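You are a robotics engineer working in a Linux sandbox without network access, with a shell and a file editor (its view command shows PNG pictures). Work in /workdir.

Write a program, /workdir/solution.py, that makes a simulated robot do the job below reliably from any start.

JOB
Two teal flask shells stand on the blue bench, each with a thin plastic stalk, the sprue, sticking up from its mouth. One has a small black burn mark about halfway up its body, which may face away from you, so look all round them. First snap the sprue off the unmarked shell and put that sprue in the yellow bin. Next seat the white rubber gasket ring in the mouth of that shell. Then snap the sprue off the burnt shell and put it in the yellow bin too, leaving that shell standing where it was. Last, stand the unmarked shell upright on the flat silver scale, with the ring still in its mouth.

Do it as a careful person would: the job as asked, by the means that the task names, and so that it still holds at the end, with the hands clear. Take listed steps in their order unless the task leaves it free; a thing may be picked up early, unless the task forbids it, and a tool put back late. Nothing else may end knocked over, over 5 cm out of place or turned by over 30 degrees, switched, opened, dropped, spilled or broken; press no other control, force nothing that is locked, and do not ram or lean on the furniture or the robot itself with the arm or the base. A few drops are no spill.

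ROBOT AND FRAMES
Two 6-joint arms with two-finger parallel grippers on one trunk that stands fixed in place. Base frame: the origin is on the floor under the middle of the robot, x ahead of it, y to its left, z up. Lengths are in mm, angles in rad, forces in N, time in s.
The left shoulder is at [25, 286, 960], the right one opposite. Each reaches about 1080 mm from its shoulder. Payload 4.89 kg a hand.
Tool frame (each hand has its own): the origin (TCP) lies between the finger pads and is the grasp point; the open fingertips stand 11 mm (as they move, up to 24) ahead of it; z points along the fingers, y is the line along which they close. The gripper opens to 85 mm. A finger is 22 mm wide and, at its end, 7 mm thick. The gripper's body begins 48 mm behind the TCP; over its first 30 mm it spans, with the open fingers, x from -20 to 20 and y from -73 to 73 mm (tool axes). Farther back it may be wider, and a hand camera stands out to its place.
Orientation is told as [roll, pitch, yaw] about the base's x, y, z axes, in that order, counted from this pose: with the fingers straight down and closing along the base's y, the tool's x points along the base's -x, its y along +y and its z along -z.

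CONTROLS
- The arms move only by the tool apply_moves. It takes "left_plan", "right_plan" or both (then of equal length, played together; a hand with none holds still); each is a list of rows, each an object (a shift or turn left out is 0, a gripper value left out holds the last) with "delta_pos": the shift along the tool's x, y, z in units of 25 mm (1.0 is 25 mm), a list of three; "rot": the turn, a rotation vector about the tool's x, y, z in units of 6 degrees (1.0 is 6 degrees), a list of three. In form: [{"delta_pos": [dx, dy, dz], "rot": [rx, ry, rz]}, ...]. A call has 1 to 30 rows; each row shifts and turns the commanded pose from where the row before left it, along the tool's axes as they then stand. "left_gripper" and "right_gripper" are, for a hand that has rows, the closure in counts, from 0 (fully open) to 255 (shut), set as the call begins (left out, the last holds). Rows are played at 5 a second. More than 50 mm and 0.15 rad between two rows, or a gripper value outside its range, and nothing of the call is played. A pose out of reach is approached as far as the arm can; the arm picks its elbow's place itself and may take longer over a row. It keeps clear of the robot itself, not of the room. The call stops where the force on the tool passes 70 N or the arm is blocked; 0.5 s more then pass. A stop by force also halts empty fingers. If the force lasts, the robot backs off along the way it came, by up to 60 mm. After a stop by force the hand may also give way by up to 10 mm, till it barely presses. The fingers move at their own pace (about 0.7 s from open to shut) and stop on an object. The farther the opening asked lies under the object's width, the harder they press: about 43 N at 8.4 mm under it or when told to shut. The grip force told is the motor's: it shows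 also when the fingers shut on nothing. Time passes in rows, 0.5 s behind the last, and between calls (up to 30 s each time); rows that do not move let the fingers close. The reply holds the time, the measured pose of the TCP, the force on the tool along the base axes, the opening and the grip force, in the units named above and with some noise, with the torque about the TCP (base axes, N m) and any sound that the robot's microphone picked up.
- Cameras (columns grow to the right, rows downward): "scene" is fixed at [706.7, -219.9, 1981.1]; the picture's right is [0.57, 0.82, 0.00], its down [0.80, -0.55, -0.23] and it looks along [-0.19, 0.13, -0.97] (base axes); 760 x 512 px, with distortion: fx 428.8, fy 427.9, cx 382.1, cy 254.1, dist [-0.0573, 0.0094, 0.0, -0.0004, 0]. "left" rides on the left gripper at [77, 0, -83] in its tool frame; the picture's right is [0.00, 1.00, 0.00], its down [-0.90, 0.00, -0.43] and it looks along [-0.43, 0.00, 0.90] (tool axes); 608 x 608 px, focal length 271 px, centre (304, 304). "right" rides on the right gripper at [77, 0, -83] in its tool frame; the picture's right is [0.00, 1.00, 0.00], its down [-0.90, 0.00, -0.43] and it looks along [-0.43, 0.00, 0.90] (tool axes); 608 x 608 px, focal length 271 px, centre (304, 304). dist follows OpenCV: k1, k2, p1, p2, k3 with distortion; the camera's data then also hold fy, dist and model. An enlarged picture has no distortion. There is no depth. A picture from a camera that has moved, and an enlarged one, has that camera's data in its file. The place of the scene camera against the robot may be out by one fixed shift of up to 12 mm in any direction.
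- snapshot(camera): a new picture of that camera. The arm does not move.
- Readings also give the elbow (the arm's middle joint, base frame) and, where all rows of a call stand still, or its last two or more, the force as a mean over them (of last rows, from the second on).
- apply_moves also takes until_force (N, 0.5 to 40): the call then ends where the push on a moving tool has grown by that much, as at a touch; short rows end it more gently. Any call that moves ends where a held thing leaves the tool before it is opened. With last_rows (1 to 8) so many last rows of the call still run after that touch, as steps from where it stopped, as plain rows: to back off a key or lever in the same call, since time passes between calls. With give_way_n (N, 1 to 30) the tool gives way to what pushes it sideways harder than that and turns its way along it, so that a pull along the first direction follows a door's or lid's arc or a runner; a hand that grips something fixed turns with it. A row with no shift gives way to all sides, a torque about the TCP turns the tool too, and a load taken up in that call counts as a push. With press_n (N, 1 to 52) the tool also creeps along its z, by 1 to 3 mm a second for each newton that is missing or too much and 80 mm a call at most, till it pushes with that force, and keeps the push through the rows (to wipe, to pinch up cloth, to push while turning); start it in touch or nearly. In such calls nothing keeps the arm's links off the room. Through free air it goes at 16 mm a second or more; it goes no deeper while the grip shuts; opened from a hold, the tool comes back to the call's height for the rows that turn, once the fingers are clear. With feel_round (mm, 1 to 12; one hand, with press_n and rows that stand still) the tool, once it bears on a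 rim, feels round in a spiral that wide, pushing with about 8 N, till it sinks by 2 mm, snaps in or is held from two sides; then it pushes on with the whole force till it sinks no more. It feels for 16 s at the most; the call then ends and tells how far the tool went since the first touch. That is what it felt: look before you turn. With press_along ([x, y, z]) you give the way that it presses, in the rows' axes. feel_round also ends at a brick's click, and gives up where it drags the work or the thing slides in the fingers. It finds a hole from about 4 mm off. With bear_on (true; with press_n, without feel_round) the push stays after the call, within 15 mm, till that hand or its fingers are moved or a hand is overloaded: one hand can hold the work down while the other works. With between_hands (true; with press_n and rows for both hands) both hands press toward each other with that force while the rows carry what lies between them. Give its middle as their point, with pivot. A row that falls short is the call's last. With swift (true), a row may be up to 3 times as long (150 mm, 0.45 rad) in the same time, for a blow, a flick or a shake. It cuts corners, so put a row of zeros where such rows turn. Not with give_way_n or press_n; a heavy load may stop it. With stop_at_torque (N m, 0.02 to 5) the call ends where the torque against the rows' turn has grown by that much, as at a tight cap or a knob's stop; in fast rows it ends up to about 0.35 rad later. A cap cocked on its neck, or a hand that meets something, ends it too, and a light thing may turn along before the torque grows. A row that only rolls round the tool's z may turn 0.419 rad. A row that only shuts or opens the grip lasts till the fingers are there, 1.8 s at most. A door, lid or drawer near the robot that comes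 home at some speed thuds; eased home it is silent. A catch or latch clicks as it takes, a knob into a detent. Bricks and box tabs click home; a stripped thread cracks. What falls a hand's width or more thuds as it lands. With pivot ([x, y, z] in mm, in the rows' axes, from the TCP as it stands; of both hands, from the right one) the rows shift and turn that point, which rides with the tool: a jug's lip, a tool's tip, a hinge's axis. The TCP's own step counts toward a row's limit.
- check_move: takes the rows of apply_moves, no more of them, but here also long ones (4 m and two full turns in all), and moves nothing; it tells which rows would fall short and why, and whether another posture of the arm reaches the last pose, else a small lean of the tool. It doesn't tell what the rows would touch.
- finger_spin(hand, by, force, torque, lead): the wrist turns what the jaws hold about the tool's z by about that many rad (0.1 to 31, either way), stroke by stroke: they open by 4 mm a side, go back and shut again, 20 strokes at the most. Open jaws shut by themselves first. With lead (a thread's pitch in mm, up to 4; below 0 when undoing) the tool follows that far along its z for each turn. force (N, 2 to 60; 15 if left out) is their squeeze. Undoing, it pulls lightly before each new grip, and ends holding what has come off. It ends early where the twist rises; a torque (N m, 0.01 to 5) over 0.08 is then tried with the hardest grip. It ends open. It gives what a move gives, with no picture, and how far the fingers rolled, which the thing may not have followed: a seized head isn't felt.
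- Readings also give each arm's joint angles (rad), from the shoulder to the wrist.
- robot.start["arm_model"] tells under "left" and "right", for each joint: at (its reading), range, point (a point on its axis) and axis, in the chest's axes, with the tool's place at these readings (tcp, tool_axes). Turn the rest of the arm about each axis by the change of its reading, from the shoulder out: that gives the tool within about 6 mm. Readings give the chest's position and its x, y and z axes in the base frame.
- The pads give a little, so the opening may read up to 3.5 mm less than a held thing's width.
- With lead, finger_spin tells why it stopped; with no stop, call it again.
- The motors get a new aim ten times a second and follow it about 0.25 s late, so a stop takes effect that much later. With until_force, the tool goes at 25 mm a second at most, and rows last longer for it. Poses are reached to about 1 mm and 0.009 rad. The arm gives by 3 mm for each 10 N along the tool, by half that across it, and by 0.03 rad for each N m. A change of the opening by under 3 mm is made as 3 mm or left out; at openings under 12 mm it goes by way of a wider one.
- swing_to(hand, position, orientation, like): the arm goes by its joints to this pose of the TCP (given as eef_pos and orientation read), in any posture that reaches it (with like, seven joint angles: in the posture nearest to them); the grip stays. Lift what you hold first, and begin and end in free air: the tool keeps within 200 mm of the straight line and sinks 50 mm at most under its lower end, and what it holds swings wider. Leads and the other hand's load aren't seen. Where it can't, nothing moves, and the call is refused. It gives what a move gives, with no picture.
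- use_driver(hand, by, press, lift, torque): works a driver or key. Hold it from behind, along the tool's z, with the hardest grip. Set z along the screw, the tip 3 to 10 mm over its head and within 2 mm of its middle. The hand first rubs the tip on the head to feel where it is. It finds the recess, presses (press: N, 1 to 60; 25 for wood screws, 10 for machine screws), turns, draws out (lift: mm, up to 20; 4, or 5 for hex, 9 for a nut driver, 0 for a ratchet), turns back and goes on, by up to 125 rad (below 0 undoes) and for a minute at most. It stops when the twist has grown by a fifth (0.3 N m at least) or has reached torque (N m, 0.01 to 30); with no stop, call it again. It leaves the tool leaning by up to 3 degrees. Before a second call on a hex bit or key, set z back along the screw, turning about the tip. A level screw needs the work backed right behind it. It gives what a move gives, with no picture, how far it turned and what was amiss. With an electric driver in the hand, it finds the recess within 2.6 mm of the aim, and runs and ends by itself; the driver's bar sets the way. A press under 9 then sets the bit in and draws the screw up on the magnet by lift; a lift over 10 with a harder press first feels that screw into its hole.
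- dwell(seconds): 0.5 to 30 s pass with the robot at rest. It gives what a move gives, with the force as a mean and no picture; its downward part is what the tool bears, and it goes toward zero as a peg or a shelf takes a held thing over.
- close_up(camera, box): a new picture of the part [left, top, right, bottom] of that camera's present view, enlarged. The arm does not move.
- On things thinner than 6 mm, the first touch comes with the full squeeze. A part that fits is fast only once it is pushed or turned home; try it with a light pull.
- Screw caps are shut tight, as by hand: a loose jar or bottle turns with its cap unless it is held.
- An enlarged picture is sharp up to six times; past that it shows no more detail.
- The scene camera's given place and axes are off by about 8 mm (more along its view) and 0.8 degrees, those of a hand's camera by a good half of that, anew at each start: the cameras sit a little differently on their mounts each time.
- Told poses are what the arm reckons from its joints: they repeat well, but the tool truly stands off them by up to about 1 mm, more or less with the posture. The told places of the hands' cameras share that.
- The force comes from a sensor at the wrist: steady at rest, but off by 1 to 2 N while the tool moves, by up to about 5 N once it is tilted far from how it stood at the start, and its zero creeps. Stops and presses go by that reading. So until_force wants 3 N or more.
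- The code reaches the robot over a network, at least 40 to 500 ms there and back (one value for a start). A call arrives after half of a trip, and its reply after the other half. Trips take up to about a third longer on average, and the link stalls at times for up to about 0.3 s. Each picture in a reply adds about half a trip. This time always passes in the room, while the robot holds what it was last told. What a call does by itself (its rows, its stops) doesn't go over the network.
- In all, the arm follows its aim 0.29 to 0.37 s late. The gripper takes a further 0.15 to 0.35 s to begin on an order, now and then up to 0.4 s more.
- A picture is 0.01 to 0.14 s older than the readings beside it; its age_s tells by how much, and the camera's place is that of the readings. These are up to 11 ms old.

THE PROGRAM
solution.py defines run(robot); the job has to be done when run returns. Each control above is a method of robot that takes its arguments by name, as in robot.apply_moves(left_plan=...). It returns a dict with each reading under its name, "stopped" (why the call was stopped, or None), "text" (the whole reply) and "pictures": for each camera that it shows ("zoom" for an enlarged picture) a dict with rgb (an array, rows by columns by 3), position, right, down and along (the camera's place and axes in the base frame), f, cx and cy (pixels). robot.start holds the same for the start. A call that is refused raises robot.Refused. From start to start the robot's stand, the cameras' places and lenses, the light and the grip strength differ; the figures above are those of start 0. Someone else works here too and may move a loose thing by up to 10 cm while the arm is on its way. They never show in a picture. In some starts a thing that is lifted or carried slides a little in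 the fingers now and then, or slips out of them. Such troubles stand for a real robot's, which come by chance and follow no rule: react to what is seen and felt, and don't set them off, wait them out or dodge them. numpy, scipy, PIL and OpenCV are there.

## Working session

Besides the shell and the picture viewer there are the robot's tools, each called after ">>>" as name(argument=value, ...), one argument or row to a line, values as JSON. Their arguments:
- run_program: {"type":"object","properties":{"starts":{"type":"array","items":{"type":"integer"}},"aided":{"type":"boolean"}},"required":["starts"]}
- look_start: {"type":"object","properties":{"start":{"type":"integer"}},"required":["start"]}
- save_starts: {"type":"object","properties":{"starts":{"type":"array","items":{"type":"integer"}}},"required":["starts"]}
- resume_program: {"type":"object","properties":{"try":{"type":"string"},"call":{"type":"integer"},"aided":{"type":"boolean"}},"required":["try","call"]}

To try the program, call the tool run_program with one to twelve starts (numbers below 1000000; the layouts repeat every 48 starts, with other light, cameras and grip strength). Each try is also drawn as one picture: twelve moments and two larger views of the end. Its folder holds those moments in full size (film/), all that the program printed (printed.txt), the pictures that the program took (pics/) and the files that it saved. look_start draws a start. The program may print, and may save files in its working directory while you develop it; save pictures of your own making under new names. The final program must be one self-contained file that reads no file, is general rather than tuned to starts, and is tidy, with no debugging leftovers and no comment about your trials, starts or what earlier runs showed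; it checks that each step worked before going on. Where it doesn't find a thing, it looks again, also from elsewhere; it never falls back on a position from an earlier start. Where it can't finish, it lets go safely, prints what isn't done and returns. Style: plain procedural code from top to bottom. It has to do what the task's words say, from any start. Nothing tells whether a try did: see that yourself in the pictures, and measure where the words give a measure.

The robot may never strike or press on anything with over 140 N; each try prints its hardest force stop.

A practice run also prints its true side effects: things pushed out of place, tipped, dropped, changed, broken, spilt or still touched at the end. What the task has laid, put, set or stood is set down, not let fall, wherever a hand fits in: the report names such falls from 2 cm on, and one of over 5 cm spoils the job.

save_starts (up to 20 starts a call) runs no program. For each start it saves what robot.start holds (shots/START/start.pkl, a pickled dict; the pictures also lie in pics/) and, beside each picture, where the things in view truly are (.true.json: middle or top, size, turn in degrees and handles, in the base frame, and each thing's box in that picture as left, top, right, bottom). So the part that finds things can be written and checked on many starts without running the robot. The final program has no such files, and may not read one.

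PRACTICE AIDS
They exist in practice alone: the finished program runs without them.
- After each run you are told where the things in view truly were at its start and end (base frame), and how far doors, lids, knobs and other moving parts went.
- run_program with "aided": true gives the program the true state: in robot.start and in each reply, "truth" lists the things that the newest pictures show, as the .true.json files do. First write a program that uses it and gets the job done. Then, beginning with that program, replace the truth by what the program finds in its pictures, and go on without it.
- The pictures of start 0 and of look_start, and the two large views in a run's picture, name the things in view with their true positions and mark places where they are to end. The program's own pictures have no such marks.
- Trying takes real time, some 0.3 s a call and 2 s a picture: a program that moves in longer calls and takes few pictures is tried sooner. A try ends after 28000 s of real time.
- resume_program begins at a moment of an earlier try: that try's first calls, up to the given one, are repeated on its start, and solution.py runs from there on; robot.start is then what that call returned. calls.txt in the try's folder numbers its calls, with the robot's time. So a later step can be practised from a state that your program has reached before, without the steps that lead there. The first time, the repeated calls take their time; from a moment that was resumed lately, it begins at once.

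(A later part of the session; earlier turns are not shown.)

```bash
cd /workdir && sed -n 1,420p solution.py
```

```text
"""Trim two flask shells, seat a gasket in the unmarked one and stand it on the scale.

Lengths are in mm and in the base frame; angles are in degrees unless said otherwise.
A pose is a pair (position, rotation matrix whose columns are the tool's axes).
"""
import itertools
from contextlib import suppress
from types import SimpleNamespace

import cv2
import numpy as np
from scipy import ndimage
from scipy.optimize import least_squares
from scipy.spatial import KDTree
from scipy.spatial.transform import Rotation

# The bench and the things on it; their heights count from the bench top.
BENCH_Z, BENCH_FRONT = 720.0, 500.0
BENCH_AREA = (750.0, 0.0), (330.0, 720.0)
BODY_R, COLLAR_R, BORE_R = 74.0, 37.0, 27.0
SEAT_H, RIM_H, SPRUE_FOOT_H, SPRUE_TOP_H = 347.0, 365.0, 343.0, 421.0
HANDLE_R, HANDLE_H, HANDLE_WIDTH, STALK_WIDTH = 118.0, 258.0, 26.0, 6.5
RING_OUT_R, RING_IN_R, RING_H = 31.8, 25.5, 7.0
BIN_SIZE, BIN_H = (233.0, 148.0), 125.0
SCALE_SIZE, SCALE_H = (220.0, 170.0), 18.0

# The robot.
HANDS = ("left", "right")
JOINTS = [0, 1, 3, 4, 5, 6]
FINGERS_DOWN = np.diag([-1.0, 1.0, -1.0])
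CAMERA_IN_TOOL = np.array([77.0, 0.0, -83.0])
CAMERA_AXES = np.transpose([[0.0, 1.0, 0.0], [-0.903, 0.0, -0.43], [-0.43, 0.0, 0.903]])
FULL_OPEN, HALF_OPEN = 85.0, 45.0
TRAVEL_Z = BENCH_Z + SPRUE_TOP_H + 90
UP = np.array([0.0, 0.0, 1.0])

# How the work is done; heights count from the bench top.
TRIES = 4
HIGH_EYE, SIDE_EYE, SCALE_EYE = 555.0, 530.0, 420.0
SWEEP = [np.array([x, y]) for x in (600.0, 780.0) for y in (300.0, 50.0, -200.0, -450.0)]
CARRY_H, HOVER = 45.0, 100.0
RING_GRIP_H, DEEP_H, PINCH_H = 23.0, 13.0, 43.5
RING_SPREAD, RING_YAWS = 39.0, range(-90, 91, 30)


class CannotFinish(Exception):
    """A step has failed and there is nothing left to try."""


class Dropped(Exception):
    """What a hand was carrying has left it."""


# ---------------------------------------------------------------- geometry

def heading(angle):
    """Level unit vector at this angle from the base's x."""
    return np.array([np.cos(np.radians(angle)), np.sin(np.radians(angle)), 0.0])


def angle_of(vector):
    return np.degrees(np.arctan2(vector[1], vector[0]))


def above(xy, height):
    """The point at this height over the bench."""
    return np.array([xy[0], xy[1], BENCH_Z + height])


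def turn(axis, angle):
    return Rotation.from_rotvec(np.asarray(axis) * np.radians(angle)).as_matrix()


def turn_between(start, end):
    """Rotation vector (rad), in the axes of start, that leads to end."""
    return Rotation.from_matrix(start.T @ end).as_rotvec()


def attitude(yaw, lean=0.0, toward=0.0):
    """Fingers down and turned by yaw, then leant so that they point toward a heading."""
    return turn(heading(toward - 90), lean) @ turn(UP, yaw) @ FINGERS_DOWN


def swung(pose, pivot, axis, angle):
    """The pose turned about an axis through the pivot."""
    rotation = turn(axis, angle)
    return pivot + rotation @ (pose[0] - pivot), rotation @ pose[1]


def shifted(pose, shift):
    return pose[0] + shift, pose[1]


def backed(pose, distance):
    """The pose drawn back along the fingers."""
    return shifted(pose, -distance * pose[1][:, 2])


def apart(first, second):
    """Level distance between two places."""
    return np.linalg.norm(np.asarray(first)[:2] - np.asarray(second)[:2])


def straight(start, end, step=40.0):
    """Poses along the straight way from start (left out) to end, each within a row of the last."""
    shift, spin = end[0] - start[0], turn_between(start[1], end[1])
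    count = int(np.ceil(max(np.linalg.norm(shift) / step, np.linalg.norm(spin) / (step / 300), 1)))
    return [(start[0] + shift * t, start[1] @ Rotation.from_rotvec(spin * t).as_matrix())
            for t in np.arange(1, count + 1) / count]


def tip_reach(opening):
    """How far the fingertips stand ahead of the TCP at this opening."""
    return 24.0 - 13.0 * (opening / FULL_OPEN) ** 2.6


# ---------------------------------------------------------------- arm model and clearance

def other_hand(hand):
    return HANDS[hand == "left"]


def hand_for(place):
    """The hand on whose side a place lies."""
    return "left" if place[1] > 0 else "right"


def forward(cell, hand, joints):
    """Tool pose, and each joint's point and axis, at these joint angles (rad)."""
    model = cell.arms[hand]
    rotation, origin = cell.chest_axes, cell.chest
    points, axes = [], []
    for j in JOINTS:
        point, axis = np.array(model["point"][j]), np.array(model["axis"][j])
        points.append(rotation @ point + origin)
        axes.append(rotation @ axis)
        step = cv2.Rodrigues(axis * (joints[j] - model["at"][j]))[0]
        origin, rotation = origin + rotation @ (point - step @ point), rotation @ step
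    pose = rotation @ model["tcp"] + origin, rotation @ np.transpose(model["tool_axes"])
    return pose, np.array(points), np.array(axes)


def inverse(cell, hand, pose, seed=None):
    """Joint angles for the pose, well away from limits and singular postures; else None."""
    model = cell.arms[hand]
    joints = np.array(model["at"] if seed is None else seed, float)
    low, high = np.transpose(model["range"]) + [[0.1], [-0.1]]
    low[[3, 5]], high[[3, 5]] = (0.3, 0.35), (2.5, 2.8)
    for _ in range(40):
        (position, rotation), points, axes = forward(cell, hand, joints)
        error = np.r_[(pose[0] - position) / 300, rotation @ turn_between(rotation, pose[1])]
        if np.linalg.norm(error) < 1e-3:
            if seed is None:
                joints[6] = (joints[6] + np.pi) % (2 * np.pi) - np.pi
            return joints if low[6] < joints[6] < high[6] else None
        jacobian = np.vstack([np.cross(axes, position - points).T / 300, axes.T])
        step = jacobian.T @ np.linalg.solve(jacobian @ jacobian.T + 1e-3 * np.eye(6), error)
        joints[JOINTS] += step / max(1.0, np.abs(step[:5]).max() / 0.3, abs(step[5]))
        joints[JOINTS[:5]] = np.clip(joints, low, high)[JOINTS[:5]]
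    return None


def arm_balls(cell, hand, joints, opening):
    """Rows of (x, y, z, radius) that cover the arm, the gripper's body and the camera."""
    (position, rotation), points, axes = forward(cell, hand, joints)
    elbow, wrist_1, wrist_2, flange = points[2:]
    wrist_3 = flange - rotation[:, 2] * 100
    links = [(elbow, wrist_1, 45, 9), (wrist_1 + 0.15 * (wrist_1 - wrist_2), wrist_2, 44, 4),
             (wrist_2 + 0.2 * (wrist_2 - wrist_3), wrist_3, 44, 4),
             (wrist_3 - rotation[:, 2] * 20, position - rotation[:, 2] * 105, 42, 5)]
    balls = [np.c_[np.linspace(a, b, count), np.full(count, radius)] for a, b, radius, count in links]
    knuckle = 43 + 10 * opening / FULL_OPEN
    gripper = np.array([[0, 0, -75, 28], [0, knuckle, -62, 22], [0, -knuckle, -62, 22],
                        [0, knuckle - 12, -38, 20], [0, 12 - knuckle, -38, 20],
                        [*CAMERA_IN_TOOL, 24], [55, 0, -105, 24]], float)
    gripper[:, :3] = gripper[:, :3] @ rotation.T + position
    return np.vstack(balls + [gripper])


def box_distance(excess):
    """Signed distance from a solid, given by how much each coordinate exceeds its bounds."""
    return np.linalg.norm(np.maximum(excess, 0), axis=-1) + np.minimum(excess.max(axis=-1), 0)


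def shell_distance(shell, points):
    local = (points - above(shell.xy, shell.base)) @ turn(UP, shell.spout)
    radius, height = np.hypot(local[:, 0], local[:, 1]), local[:, 2]
    drums = [(BODY_R + 2, 285), (62, 310), (51, 328), (COLLAR_R, RIM_H)]
    if shell.has_sprue:
        drums.append((5, SPRUE_TOP_H))
    boxes = [((-100, 0, 188), (28, 15, 84)), ((40, 0, 357), (13, 20, 8))]
    parts = [box_distance(np.c_[radius - r, height - top]) for r, top in drums]
    parts += [box_distance(np.abs(local - middle) - half) for middle, half in boxes]
    return np.min(parts, axis=0)


def bin_distance(tub, points):
    local = (points - above(tub.xy, 0)) @ turn(UP, tub.yaw)
    wall = box_distance(np.abs(local[:, :2]) - np.array(BIN_SIZE) / 2 + 4)
    return box_distance(np.c_[np.abs(wall) - 4, local[:, 2] - BIN_H])


def gap(cell, hand, balls):
    """Least distance of a hand's balls from the bench, the bin, the shells and the other arm."""
    points = balls[:, :3]
    parts = [points[:, 2] - BENCH_Z] + [shell_distance(shell, points) for shell in cell.shells]
    other = cell.standing[other_hand(hand)]
    parts.append((np.linalg.norm(points[:, None] - other[:, :3], axis=2) - other[:, 3]).min(axis=1))
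    if cell.bin is not None:
        parts.append(bin_distance(cell.bin, points))
    return (np.min(parts, axis=0) - balls[:, 3]).min()


def clearance(cell, hand, poses, opening=FULL_OPEN, seed=None):
    """Least clearance of the arm over a run of poses; -inf if it cannot follow them."""
    least = np.inf
    for pose in poses:
        seed = inverse(cell, hand, pose, seed)
        if seed is None:
            return -np.inf
        least = min(least, gap(cell, hand, arm_balls(cell, hand, seed, opening)))
    return least


def overhead(cell, hand, pose, seed=None):
    """The pose lifted to travelling height, leant outward if the reach calls for it."""
    position = np.r_[pose[0][:2], max(pose[0][2], TRAVEL_Z)]
    outward = angle_of(position - cell.shoulder[hand])
    for lean in (0, 10, 20, 30, 40):
        lifted = position, turn(heading(outward - 90), lean) @ pose[1]
        if inverse(cell, hand, lifted, seed) is not None:
            return lifted
    return None


def way_down(cell, hand, pose, rise):
    """Poses from travelling height to the pose, of which the last rise mm are plumb."""
    near = shifted(pose, rise * UP)
    top = overhead(cell, hand, near)
    if top is None:
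        return None
    return [top] + straight(top, near) + straight(near, pose)


def best_pose(cell, hand, options, rise, opening, enough=25.0):
    """Of (pose, cost) options, the one that best trades its cost against clearance."""
    best, best_score = None, -np.inf
    for pose, cost in sorted(options, key=lambda option: option[1]):
        if enough - cost <= best_score:
            break
        room = clearance(cell, hand, [pose], opening)
        if room < 3 or min(room, enough) - cost <= best_score:
            continue
        way = way_down(cell, hand, pose, rise)
        room = clearance(cell, hand, way, opening) if way else -np.inf
        if room >= 3 and min(room, enough) - cost > best_score:
            best, best_score = pose, min(room, enough) - cost
    return best


# ---------------------------------------------------------------- moving

def tool_pose(cell, hand):
    rotation = Rotation.from_euler("xyz", cell.reading[hand + "_orientation"]).as_matrix()
    return np.array(cell.reading[hand + "_eef_pos"], float), rotation @ FINGERS_DOWN


def joints_of(cell, hand):
    return np.array(cell.reading[hand + "_joint angles"], float)


def roll_to(cell, hand, pose):
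    """How far (rad) the last joint has to turn to reach the pose; inf if it is out of reach."""
    joints = inverse(cell, hand, pose)
    return np.inf if joints is None else abs(joints[6] - joints_of(cell, hand)[6])


def opening_of(cell, hand):
    return cell.reading[hand + "_gripper_width"]


def play(cell, hand, poses, opening=None, in_touch=False, **options):
    """Lead the hand through the poses; returns the reply's text, and why it stopped if it did.

    Rows count from the commanded pose, so that is tracked, and tied to the measured one
    whenever the hand is free.
    """
    rows, last = [], cell.commanded[hand]
    for pose in poses:
        rows.append({"delta_pos": (last[1].T @ (pose[0] - last[0]) / 25).tolist(),
                     "rot": (turn_between(last[1], pose[1]) / np.radians(6)).tolist()})
        last = pose
    if opening is not None:
        options[hand + "_gripper"] = int(round(255 * max(1 - opening / FULL_OPEN, 0)))
    text, stopped = "", None
    for first in range(0, len(rows), 30):
        cell.reading = cell.robot.apply_moves(**{hand + "_plan": rows[first:first + 30]}, **options)
        text, stopped = text + cell.reading["text"], cell.reading["stopped"]
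        if stopped:
            break
    if stopped or not in_touch:
        position, rotation = tool_pose(cell, hand)
        error = turn_between(last[1], rotation)
        trust = 1.0 if np.linalg.norm(error) > 0.02 else 0.3
        last = position, last[1] @ Rotation.from_rotvec(error * trust).as_matrix()
    cell.commanded[hand] = last
    cell.standing[hand] = arm_balls(cell, hand, joints_of(cell, hand), opening_of(cell, hand))
    if hand in cell.release and (opening_of(cell, hand) < 3 or "left the tool" in (stopped or "")):
        del cell.release[hand]
        cell.dropped_at = last[0][:2]
        raise Dropped("a thing slipped out of the hand")
    return text, stopped


def move(cell, hand, pose, step=40.0, rest=0, **options):
    """Go straight to the pose and stay there for some rows."""
    return play(cell, hand, straight(cell.commanded[hand], pose, step) + [pose] * rest, **options)


def settle(cell, hand, pose, tolerance=0.6):
    """Take out what is left of the position error."""
    for _ in range(3):
        if np.linalg.norm(tool_pose(cell, hand)[0] - pose[0]) < tolerance:
            return
        move(cell, hand, pose, rest=1)


def set_jaws(cell, hand, opening, **options):
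    return play(cell, hand, [cell.commanded[hand]], opening=opening, **options)


def steady_force(cell, hand):
    cell.reading = cell.robot.dwell(seconds=0.8)
    return np.array(cell.reading[hand + "_ft_force"])


def touch_down(cell, hand, pose, force):
    """Go slowly down to the pose till the hand or its load bears on something; tells if it does."""
    free = steady_force(cell, hand)[2]
    for _ in range(TRIES):
        if not move(cell, hand, pose, step=3, until_force=force)[1]:
            return False
        move(cell, hand, shifted(cell.commanded[hand], -1.5 * UP), in_touch=True)
        if steady_force(cell, hand)[2] - free > 0.6 * force:
            return True
    return False


def let_go(cell, hand):
    set_jaws(cell, hand, cell.release.pop(hand), in_touch=True)


def by_joints(cell, hand, start, end, step=40.0):
    """Poses along the even turn of the joints from one pose to another, which passes no joint's stop."""
    first, last = inverse(cell, hand, start), inverse(cell, hand, end)
    if last is None:
        return straight(start, end, step)
    first = joints_of(cell, hand) if first is None else first
    marks = [forward(cell, hand, joints)[0] for joints in np.linspace(first, last, 60)]
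    poses, last_kept = [], start
    for mark, following in zip(marks[1:], marks[2:]):
        if len(straight(last_kept, following, step)) > 1:
            poses += straight(last_kept, mark, step)
            last_kept = mark
    return poses + straight(last_kept, end, step)


def go_unhindered(cell, hand, poses, opening=None):
    if play(cell, hand, poses, opening=opening)[1]:
        raise CannotFinish("the arm met something on its way")


def travel(cell, hand, pose, rise=0.0, step=40.0, opening=None):
    """Go to the pose over the top of things, or directly where there is ample room."""
    cell.parked.discard(hand)
    start = cell.commanded[hand]
    poses = by_joints(cell, hand, start, pose, step)
    fingers = np.array([[*position, 95.0] for position, _ in poses])
    if min(gap(cell, hand, fingers), clearance(cell, hand, poses[::2]) - 40) < 0:
        top = overhead(cell, hand, start) or shifted(start, max(TRAVEL_Z - start[0][2], 0) * UP)
        down = way_down(cell, hand, pose, rise)
        if down is None:
            raise CannotFinish("a place is out of reach")
        if start[0][2] < top[0][2] - 1:
            go_unhindered(cell, hand, straight(start, top, step))
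        poses = straight(cell.commanded[hand], top, step) + by_joints(cell, hand, top, down[0], step)
        for mark in down[1:]:
            poses += straight(poses[-1], mark, step)
    go_unhindered(cell, hand, poses, opening)
    settle(cell, hand, pose, tolerance=3.0)


def park(cell, *hands):
    """Draw each hand back to its own side, clear of the bench and of the other arm."""
    for hand in hands:
        if hand not in cell.parked:
            place = np.array([340.0, 1.3 * cell.shoulder[hand][1], TRAVEL_Z + 60])
            travel(cell, hand, (place, attitude(0)))
            cell.parked.add(hand)


def new_cell(robot):
    """All that the steps know and share; release holds, for each laden hand, the opening that frees it."""
    start = robot.start
    cell = SimpleNamespace(robot=robot, reading=start, arms=start["arm_model"],
                           chest=np.array(start["chest position"]),
                           chest_axes=np.transpose(start["chest axes"]),
                           shells=[], bin=None, ring_place=None, dropped_at=None,
                           parked=set(), release={},
                           camera_error={hand: np.zeros(3) for hand in HANDS})
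    cell.commanded = {hand: tool_pose(cell, hand) for hand in HANDS}
    cell.shoulder = {hand: forward(cell, hand, joints_of(cell, hand))[1][0] for hand in HANDS}
    cell.standing = {hand: arm_balls(cell, hand, joints_of(cell, hand), FULL_OPEN) for hand in HANDS}
    return cell



# ---------------------------------------------------------------- cameras

def camera_axes(picture):
```

```bash
cd /workdir && sed -n 420,900p solution.py
```

```text
def camera_axes(picture):
    return np.transpose([picture["right"], picture["down"], picture["along"]])


def project(picture, points):
    """Column and row of each point in the picture."""
    local = (points - np.asarray(picture["position"])) @ camera_axes(picture)
    flat = local[..., :2] / np.maximum(local[..., 2:], 1.0)
    k1, k2 = picture.get("dist", (0.0, 0.0))[:2]
    square = np.minimum((flat ** 2).sum(axis=-1, keepdims=True), 2.0)
    focal = picture["f"], picture.get("fy", picture["f"])
    return flat * (1 + k1 * square + k2 * square ** 2) * focal + (picture["cx"], picture["cy"])


def sample(picture, image, points):
    """The values of an image, laid over the picture, at these points; nan outside it."""
    columns, rows = np.moveaxis(project(picture, points), -1, 0)
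    return ndimage.map_coordinates(np.float32(image), [rows, columns], order=1, cval=np.nan)


def hand_camera(cell, hand, pose):
    """What the hand's camera data would be with the tool at this pose."""
    right, down, along = (pose[1] @ CAMERA_AXES).T
    return {**cell.robot.start["pictures"][hand], "position": pose[0] + pose[1] @ CAMERA_IN_TOOL,
            "right": right, "down": down, "along": along}


def take_picture(cell, hand, points=None):
    """A picture from the hand, enlarged to span the points if they are given."""
    pose = tool_pose(cell, hand)
    if points is None:
        picture = cell.robot.snapshot(camera=hand)["pictures"][hand]
    else:
        camera = hand_camera(cell, hand, pose)
        pixels = np.clip(project(camera, points).reshape(-1, 2), 0, camera["rgb"].shape[1::-1])
        box = [int(value) for value in np.r_[pixels.min(axis=0), pixels.max(axis=0)]]
        picture = cell.robot.close_up(camera=hand, box=box)["pictures"]["zoom"]
    return {**picture, "position": picture["position"] - pose[1] @ cell.camera_error[hand]}


def view_pose(cell, hand, eye, target, yaws=range(0, 360, 15), leans=(0, 15, 30, 45)):
    """A pose with the camera at the eye and the target clear of the fingers, or None."""
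    outward, options = angle_of(eye - cell.shoulder[hand]), []
    for yaw, lean in itertools.product(yaws, leans):
        rotation = attitude(yaw, lean, outward)
        sight = (target - eye) @ rotation @ CAMERA_AXES
        across, down = abs(sight[0]) / max(sight[2], 1.0), sight[1] / max(sight[2], 1.0)
        between_fingers = hand not in cell.release and across < 0.16 and -0.05 <= down < 0.36
        if between_fingers or (across < 0.7 and -0.65 < down < -0.05):
            spin = np.linalg.norm(turn_between(cell.commanded[hand][1], rotation))
            pose = eye - rotation @ CAMERA_IN_TOOL, rotation
            options.append((pose, 0.3 * lean + 2 * spin + 15 * across))
    return best_pose(cell, hand, options, 0.0, FULL_OPEN, enough=45.0)


def aim(cell, hand, eyes, target, **limits):
    """Bring the hand's camera to the first of the eyes that it can reach; tells whether it did."""
    park(cell, other_hand(hand))
    for eye in eyes:
        pose = view_pose(cell, hand, eye, target, **limits)
        if pose is not None:
            travel(cell, hand, pose, opening=None if hand in cell.release else FULL_OPEN)
            return True
    return False


def circle(centre, radius, count=36):
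    """Points of a level circle; a run of radii gives one circle for each."""
    rim = np.array([heading(angle) for angle in np.arange(count) * 360 / count])
    return centre + np.multiply.outer(radius, rim)


# ---------------------------------------------------------------- finding things in pictures

def tinted(picture, low_hue, high_hue, least_saturation=20, least_value=60):
    hue, saturation, value = np.float32(cv2.split(cv2.cvtColor(picture["rgb"], cv2.COLOR_RGB2HSV)))
    return (2 * hue > low_hue) & (2 * hue < high_hue) & (saturation > least_saturation) & (value > least_value)


def teal(picture):
    return tinted(picture, 140, 198)


def shell_coloured(picture):
    """Teal to green, or washed out: with green and blue near the most that this picture holds."""
    cool = picture["rgb"][..., 1:]
    return tinted(picture, 75, 198) | np.all(cool > 0.9 * np.percentile(cool, 99, axis=(0, 1)), axis=2)


def whiteness(picture):
    return picture["rgb"].min(axis=2) / 255


def paleness(picture):
    """Near 1 where there is no colour, and less on teal or blue."""
    red, green, _ = np.float32(cv2.split(picture["rgb"]))
    return (red + 1) / (green + 10)


def brightness(picture):
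    return picture["rgb"][..., 1] / 255


def level_grid(area, height, pixel):
    """Points that cover an area, given as middle and half sizes, at this height."""
    middle, half = area
    x, y = np.meshgrid(*[np.arange(-h, h + pixel / 2, pixel) for h in half], indexing="ij")
    return above(middle, height) + np.dstack([x, y, 0 * x])


def around(xy, reach):
    return xy, (reach, reach)


def peaks(score, grid, spacing, least):
    """Index pairs of the score's peaks that reach the least value, best first."""
    score, found = score.copy(), []
    while score.max() >= least and len(found) < 5:
        index = np.unravel_index(score.argmax(), score.shape)
        found.append(index)
        score[np.linalg.norm(grid - grid[index], axis=2) < spacing] = -np.inf
    return found


def matches(picture, image, area, height, pixel, shape, size, least, yaws=(0,)):
    """Places where a shape stands out in the image laid flat at this height, best first.

    shape(u, v) gives the zone that should be high, then those that should be low, within size
    of its middle.
    """
    grid = level_grid(area, height, pixel)
    plan = sample(picture, image, grid)
    offsets = level_grid(around((0, 0), pixel * np.ceil(size / pixel)), 0, pixel)
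    scores = []
    for yaw in yaws:
        zones = shape(offsets @ heading(yaw), offsets @ heading(yaw + 90))
        high, *low = [cv2.filter2D(np.nan_to_num(plan, nan=min(i, 1)), -1, np.float32(zone / zone.sum()))
                      for i, zone in enumerate(zones)]
        scores.append(high - np.max(low, axis=0))
    score, best_yaw = np.max(scores, axis=0), np.argmax(scores, axis=0)
    return [SimpleNamespace(xy=grid[index][:2], yaw=yaws[best_yaw[index]], score=score[index])
            for index in peaks(score, grid, size, least)]


def band(distance, low, high):
    return (distance >= low) & (distance < high)


def edge_circle(picture, image, centre, low, high):
    """The circle along which the image rises most steeply outward: xy, radius and misfits."""
    radii = np.arange(low, high, 0.1)
    rays = np.nan_to_num(sample(picture, image, circle(centre, radii, 90)))
    steepest = ndimage.gaussian_filter1d(rays, 4, axis=0, order=1).argmax(axis=0)
    edge = circle(centre, radii, 90)[steepest, np.arange(90), :2]
    fit = least_squares(lambda guess: np.linalg.norm(edge - guess[:2], axis=1) - guess[2],
                        [*centre[:2], np.median(radii[steepest])], loss="cauchy", f_scale=0.3)
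    return fit.x[:2], fit.x[2], fit.fun


def spot_shells(pictures, area):
    """Places where a standing shell would fill teal parts of all the pictures, best first."""
    grid = level_grid(area, 0, 12.0)
    levels = (30, 66), (120, 66), (210, 66), (290, 56), (345, 32)
    body = np.vstack([circle(height * UP, radius, 8) for height, radius in levels])
    votes = np.dstack([sample(picture, teal(picture), grid[:, :, None] + body) for picture in pictures])
    score = np.nansum(votes, axis=2) / (np.isfinite(votes).sum(axis=2) + 20)
    score = ndimage.gaussian_filter(score, 1.0)
    return [SimpleNamespace(xy=grid[index][:2], score=score[index])
            for index in peaks(score, grid, 2 * BODY_R, 0.35)]


def spot_mouths(picture, area, base=0.0):
    """Dark bores inside a light collar, at the height of a shell that stands on this base."""
    def shape(u, v):
        return band(np.hypot(u, v), BORE_R + 1, BORE_R + 6), band(np.hypot(u, v), 10, BORE_R - 3)

    found = matches(picture, np.sqrt(brightness(picture)), area, base + SEAT_H, 1.0, shape, 35, 0.12)
    return [mouth for mouth in found if np.nanmean(
        sample(picture, shell_coloured(picture), circle(above(mouth.xy, base + 320), np.array([45, 52])))) > 0.7]


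def spout_heading(picture, xy, base):
    """Where the spout points: away from the handle and along the sprue's crossbar; None if unclear."""
    image = picture["rgb"][..., 1:].min(axis=2) / 255 + 0.2 * shell_coloured(picture)
    across = np.roll(circle(0.0, 1.0, 720), 180, axis=0)

    def light_spoke(height, radii, width):
        rays = circle(above(xy, base + height), radii, 720)
        beside = width / 2 + np.array([4.0, 7.0])
        inner, left, right = [sample(picture, image, [rays + offset * across for offset in offsets]).mean(axis=0)
                              for offsets in (np.linspace(-0.35, 0.35, 4) * width, beside, -beside)]
        contrast = np.clip((inner - np.maximum(left, right)) / 0.3, -1, 1)
        return np.nansum(contrast, axis=0) / (np.isfinite(contrast).sum(axis=0) + 1)

    handle = np.roll(light_spoke(HANDLE_H, np.arange(BODY_R + 6, HANDLE_R - 3, 4), HANDLE_WIDTH), 360)
    crossbar = light_spoke(SEAT_H, np.arange(12.0, 22.0, 3), 4.0)
    best = ndimage.gaussian_filter1d(handle + (crossbar + np.roll(crossbar, 360)) / 2, 4, mode="wrap").argmax()
    return (best / 2 + 180) % 360 - 180 if handle[best] > 0.25 else None


def across_bore(mouth):
    """Points of anything light that lies across the dark bore, or None."""
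    points = circle(mouth.seat, np.arange(2.0, 21.0), 120)
    light = sample(mouth.zoom, brightness(mouth.zoom), points) > mouth.dark
    return points[light] if light.mean() > 0.05 else None


def far_side(arc):
    """From points on one side of the ring: about where its opposite side is, and the bearing to there."""
    middle = arc.mean(axis=0)
    bearing = min(range(0, 360, 10),
                  key=lambda angle: np.linalg.norm(middle + RING_IN_R * heading(angle) - arc, axis=1).std())
    return middle + 47 * heading(bearing), bearing


def gasket_fit(mouth):
    """The share of the seat that white rubber covers, and that rubber's outer circle."""
    top, pale = mouth.seat + RING_H * UP, paleness(mouth.zoom)
    collar = np.nanpercentile(sample(mouth.zoom, pale, circle(top, np.array([34.5, 36.0]), 90)), 25)
    cover = np.mean(sample(mouth.zoom, pale, circle(top, 28.0, 90)) > collar + 0.15)
    xy, radius, misfit = edge_circle(mouth.zoom, -pale, top, 26, 37)
    return SimpleNamespace(cover=cover, xy=xy, radius=radius, misfit=np.percentile(np.abs(misfit), 80),
                           bulge=ndimage.median_filter(misfit, 9, mode="wrap").max())


def burn_area(picture, shell):
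    """Area (mm2) of the largest dark blot, with even skin all round it, that faces the camera."""
    facing = angle_of(picture["position"] - above(shell.xy, 0))
    bearings = facing + np.degrees(np.arange(-80, 81) / BODY_R)
    skin = above(shell.xy, 0) + np.arange(105, 270)[:, None, None] * UP
    skin = skin + BODY_R * np.array([heading(bearing) for bearing in bearings])
    plain = np.nan_to_num(sample(picture, picture["rgb"][..., 1:].mean(axis=2), skin))
    labels, count = ndimage.label(plain < 0.5 * ndimage.grey_closing(plain, size=25))
    areas = [0]
    for label in range(1, count + 1):
        blot = labels == label
        distance = ndimage.distance_transform_edt(~blot)
        dim, usual = np.percentile(plain[band(distance, 4, 9)], (10, 50))
        margin = min(distance[[0, -1]].min(), distance[:, [0, -1]].min())
        if blot.sum() < 600 and margin > 8 and dim > 0.75 * usual and plain[blot].mean() < 0.5 * usual:
            areas.append(blot.sum())
    return max(areas)


def spot_rings(picture, area):
    def shape(u, v):
        radius = np.hypot(u, v)
        return (band(radius, RING_IN_R, RING_OUT_R), band(radius, 8, RING_IN_R - 2),
                band(radius, RING_OUT_R + 3, RING_OUT_R + 10))

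    return matches(picture, whiteness(picture), area, RING_H - 2, 1.5, shape, 42, 0.2)


def ring_on_fingers(picture, pose):
    """Whether white rubber shows all round the fingertips, as of a ring that is stretched level on them."""
    rubber = (paleness(picture) > 0.76) & (whiteness(picture) > 0.35)
    for bearing, least_radius in ((0, 17), (180, 17), (55, 28), (-55, 28)):
        rays = [heading(bearing + offset) for offset in range(-10, 11, 2)]
        arcs = np.multiply.outer(np.arange(least_radius, 37), rays) + (0, 0, 19)
        if sample(picture, rubber, pose[0] + arcs @ pose[1].T).mean(axis=1).max() < 0.7:
            return False
    return True


def spot_sprues(picture, area):
    """Teal T shapes that lie flat; yaw leads from the crossbar along the stalk."""
    def shape(u, v):
        stalk, crossbar = band(u, -30, 32), band(u, -38, -34) & (np.abs(v) < 22)
        return (stalk & (np.abs(v) < 2)) | crossbar, stalk & band(v, 7, 12), stalk & band(v, -12, -7)

    return matches(picture, shell_coloured(picture), area, 3, 1.5, shape, 45, 0.6, np.arange(0, 360, 6))


def spot_bins(picture, area):
    """Yellow outlines of the size of the bin's rim."""
    grid = level_grid(area, BIN_H, 1.5)
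    yellow = ndimage.binary_opening(sample(picture, tinted(picture, 33, 72, 80, 120), grid) > 0.5)
    labels, _ = ndimage.label(ndimage.binary_dilation(yellow, iterations=3))
    found = []
    for label in np.flatnonzero(np.bincount(labels[yellow], minlength=1) > 2500):
        xy, size, yaw = cv2.minAreaRect(np.float32(grid[yellow & (labels == label)][:, :2]))
        misfit = np.abs(np.sort(size)[::-1] - BIN_SIZE).max()
        if misfit < 70:
            found.append(SimpleNamespace(xy=np.array(xy), yaw=yaw + 90 * (size[0] < size[1]), misfit=misfit))
    return sorted(found, key=lambda tub: tub.misfit)


def bin_floor(tub):
    return level_grid(((0, 0), np.array(BIN_SIZE) / 2 - 14), 8, 1.0) @ turn(UP, tub.yaw).T + [*tub.xy, 0]


def litter(picture, tub):
    """Each mm2 of thin things on the bin's floor, as an offset from its middle; wide patches do not count."""
    floor = np.uint8(np.nan_to_num(sample(picture, picture["rgb"][..., 2], bin_floor(tub))))
    labels, _ = ndimage.label(cv2.absdiff(floor, cv2.medianBlur(floor, 17)) > 20, np.ones((3, 3)))
    return bin_floor(tub)[(labels > 0) & (np.bincount(labels.ravel())[labels] > 60)][:, :2] - tub.xy


def new_litter(before, after):
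    """Area (mm2) of the litter that lies where there was none."""
    return np.sum(KDTree(before).query(after)[0] > 4)


def display_marks(picture, plate):
    """Area (mm2) of dark print near either end of a plate, where a scale has its display."""
    areas = []
    for end in (plate.yaw, plate.yaw + 180):
        patch = level_grid(((0.39 * SCALE_SIZE[0], 0), (12, 36)), SCALE_H, 0.5) @ turn(UP, end).T
        plain = np.nan_to_num(sample(picture, brightness(picture), patch + [*plate.xy, 0]))
        areas.append((plain < 0.72 * ndimage.grey_closing(plain, size=24)).sum() / 4)
    return max(areas)


def spot_plates(picture, area):
    """Plates of the scale's size that are less blue, or lighter, than the bench on all four sides."""
    pixel = area[1][1] / 160

    def shape(u, v):
        distance = np.maximum(np.abs(u) - SCALE_SIZE[0] / 2, np.abs(v) - SCALE_SIZE[1] / 2)
        sides = u > SCALE_SIZE[0] / 2, u < -SCALE_SIZE[0] / 2, v > SCALE_SIZE[1] / 2, v < -SCALE_SIZE[1] / 2
        return [band(distance, -4 * pixel, 0)] + [band(distance, 0, 4 * pixel) & side for side in sides]

    red, _, blue = np.float32(cv2.split(picture["rgb"]))
    image = np.clip((red - blue) / (red + blue + 20), -0.3, 0.1) + np.sqrt(whiteness(picture)) / 2
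    return matches(picture, image, area, SCALE_H, pixel, shape, 160, 0.13, np.arange(0, 180, 3))


def spot_scales(picture, area):
    return [plate for plate in spot_plates(picture, area) if display_marks(picture, plate) > 60]


# ---------------------------------------------------------------- looking for things

def places_to_look(cell, guess, last):
    """Where a thing last was, then where the scene camera shows its like, then all over the bench."""
    if last is not None:
        yield last
    park(cell, *HANDS)
    for thing in guess(cell.robot.snapshot(camera="scene")["pictures"]["scene"], BENCH_AREA):
        yield thing.xy
    yield from SWEEP


def find(cell, hand, name, spot, eye, last=None, guess=None, level=0.0, **limits):
    """Find a thing with spot, in a picture taken from right above it at the eye's height."""
    for place in places_to_look(cell, guess or spot, last):
        for _ in range(3):
            eyes = [above(place, height) for height in (eye, HIGH_EYE)]
            if not aim(cell, hand, eyes, above(place, level), **limits):
                break
            picture = take_picture(cell, hand)
            found = spot(picture, around(place, 0.55 * (HIGH_EYE - level) + 30))
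            if not found:
                break
            if apart(found[0].xy, place) < 0.1 * (HIGH_EYE - level):
                found[0].picture = picture
                return found[0]
            place = found[0].xy
    raise CannotFinish(f"the {name} was not found")


def find_bin(cell, hand):
    cell.bin = find(cell, hand, "bin", spot_bins, HIGH_EYE, cell.bin and cell.bin.xy)


def measure_mouth(cell, hand, xy, base):
    """The bore's middle, its apparent radius and the brightness below which it is dark."""
    seat = above(xy, base + SEAT_H)
    zoom = take_picture(cell, hand, circle(seat, 55))
    dark = np.nanpercentile(sample(zoom, brightness(zoom), circle(seat, np.arange(2.0, 21.0))), 30) + 0.25
    xy, _, _ = edge_circle(zoom, np.minimum(brightness(zoom), dark), seat, 16, 38)
    xy, radius, _ = edge_circle(zoom, brightness(zoom), above(xy, base + SEAT_H), 21, 30)
    return SimpleNamespace(xy=xy, radius=radius, dark=dark, zoom=zoom, seat=above(xy, base + SEAT_H))


def find_mouth(cell, hand, shell=None, **limits):
    """Find the mouth of this shell, or with none given, of a shell that is not yet known."""
    base = shell.base if shell else 0.0

    def not_others(found):
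        return [thing for thing in found
                if all(other is shell or apart(thing.xy, other.xy) > BODY_R for other in cell.shells)]

    return find(cell, hand, "shell", lambda picture, area: not_others(spot_mouths(picture, area, base)),
                HIGH_EYE + base, shell and shell.xy,
                lambda picture, area: not_others(spot_shells([picture], area)), base + SEAT_H, **limits)


def locate_shell(cell, hand, shell, **limits):
    """Bring the shell's place and heading up to date from plumb above; returns its mouth."""
    found = find_mouth(cell, hand, shell, **limits)
    mouth = measure_mouth(cell, hand, found.xy, shell.base)
    spout = spout_heading(found.picture, mouth.xy, shell.base)
    if spout is not None and (shell.has_sprue or apart(mouth.xy, shell.xy) > 20):
        shell.spout, shell.handle_seen = spout, True
    shell.xy = mouth.xy
    return mouth


def stays_put(cell, hand, shell):
    """Whether the shell's mouth, seen from where the hand is, is where it was."""
    found = spot_mouths(take_picture(cell, hand), around(shell.xy, 60), shell.base)
    return bool(found) and apart(found[0].xy, shell.xy) < 6


# ---------------------------------------------------------------- which shell is which

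def calibrate(cell, hand, shell):
    """Learn how the hand's camera sits, from one mouth seen with the hand turned both ways."""
    for _ in range(TRIES):
        first = locate_shell(cell, hand, shell, yaws=[-90], leans=[0])
        rotation = tool_pose(cell, hand)[1]
        second = locate_shell(cell, hand, shell, yaws=[90], leans=[0])
        if apart(first.xy, second.xy) < 30 and abs(first.radius - second.radius) < 0.7 and shell.handle_seen:
            shell.xy = (first.xy + second.xy) / 2
            depth = (HIGH_EYE - SEAT_H) * (1 - 2 * BORE_R / (first.radius + second.radius))
            cell.camera_error[hand] = np.r_[first.xy - shell.xy, depth] @ rotation
            return
    raise CannotFinish("a shell could not be measured")


def look_round(cell, hand, shell, first_bearing):
    """The area of the largest burn mark that shows from four sides of the shell."""
    areas = [0]
    body = np.array([circle(above(shell.xy, height), BODY_R + 16) for height in (60, 290)])
    for bearing in range(first_bearing, first_bearing + 360, 90):
        eyes = [above(shell.xy, SIDE_EYE) + distance * heading(bearing) for distance in (280, 230, 180)]
        if aim(cell, hand, eyes, above(shell.xy, 180)):
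            areas.append(burn_area(take_picture(cell, hand, body), shell))
    return max(areas)


def new_shell(xy):
    return SimpleNamespace(xy=xy, base=0.0, spout=0.0, handle_seen=False, has_sprue=True)


def survey(cell):
    """Find both shells and look all round them; returns the unmarked and the burnt one."""
    guesses = spot_shells(list(cell.robot.start["pictures"].values()), BENCH_AREA)
    cell.shells = [new_shell(guess.xy) for guess in guesses[:2]]
    for hand in HANDS[len(cell.shells):]:
        cell.shells.append(new_shell(find_mouth(cell, hand).xy))
    cell.shells.sort(key=lambda shell: -shell.xy[1])
    for first_bearing in (45, 0, 20):
        burns = []
        for hand, shell in zip(HANDS, cell.shells):
            if cell.camera_error[hand].any():
                locate_shell(cell, hand, shell)
            else:
                calibrate(cell, hand, shell)
            burns.append(look_round(cell, hand, shell, first_bearing))
        if max(burns) > max(15, 2 * min(burns)):
            return [cell.shells[index] for index in np.argsort(burns)]
    raise CannotFinish("the burnt shell could not be told from the other")


# ---------------------------------------------------------------- sprues

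def stalk_pose(cell, hand, shell):
    """A grip near the top of the stalk, with the hand leaning away from the handle."""
    side, options = np.sign(cell.shoulder[hand][1]), []
    for lean, toward in [(0, 90), (0, 45), *itertools.product((20, 35, 45), (75, 60, 45, 30))]:
        pose = above(shell.xy, SPRUE_TOP_H - 9), attitude(180 - side * toward, lean, -side * toward)
        options.append((backed(pose, 14), 0.2 * lean))
    pose = best_pose(cell, hand, options, 60, 30, enough=20)
    if pose is None:
        raise CannotFinish("the sprue is out of reach")
    return pose


def take_handle(cell, hand, hold):
    """Close in on the handle and grip it; tells whether it is held."""
    if move(cell, hand, hold, step=20, until_force=8)[1]:
        return False
    settle(cell, hand, hold)
    set_jaws(cell, hand, 0)
    return abs(opening_of(cell, hand) - HANDLE_WIDTH) < 4


def take_stalk(cell, hand, grip):
    """Come down astride the stalk and grip it; tells whether it is held."""
```

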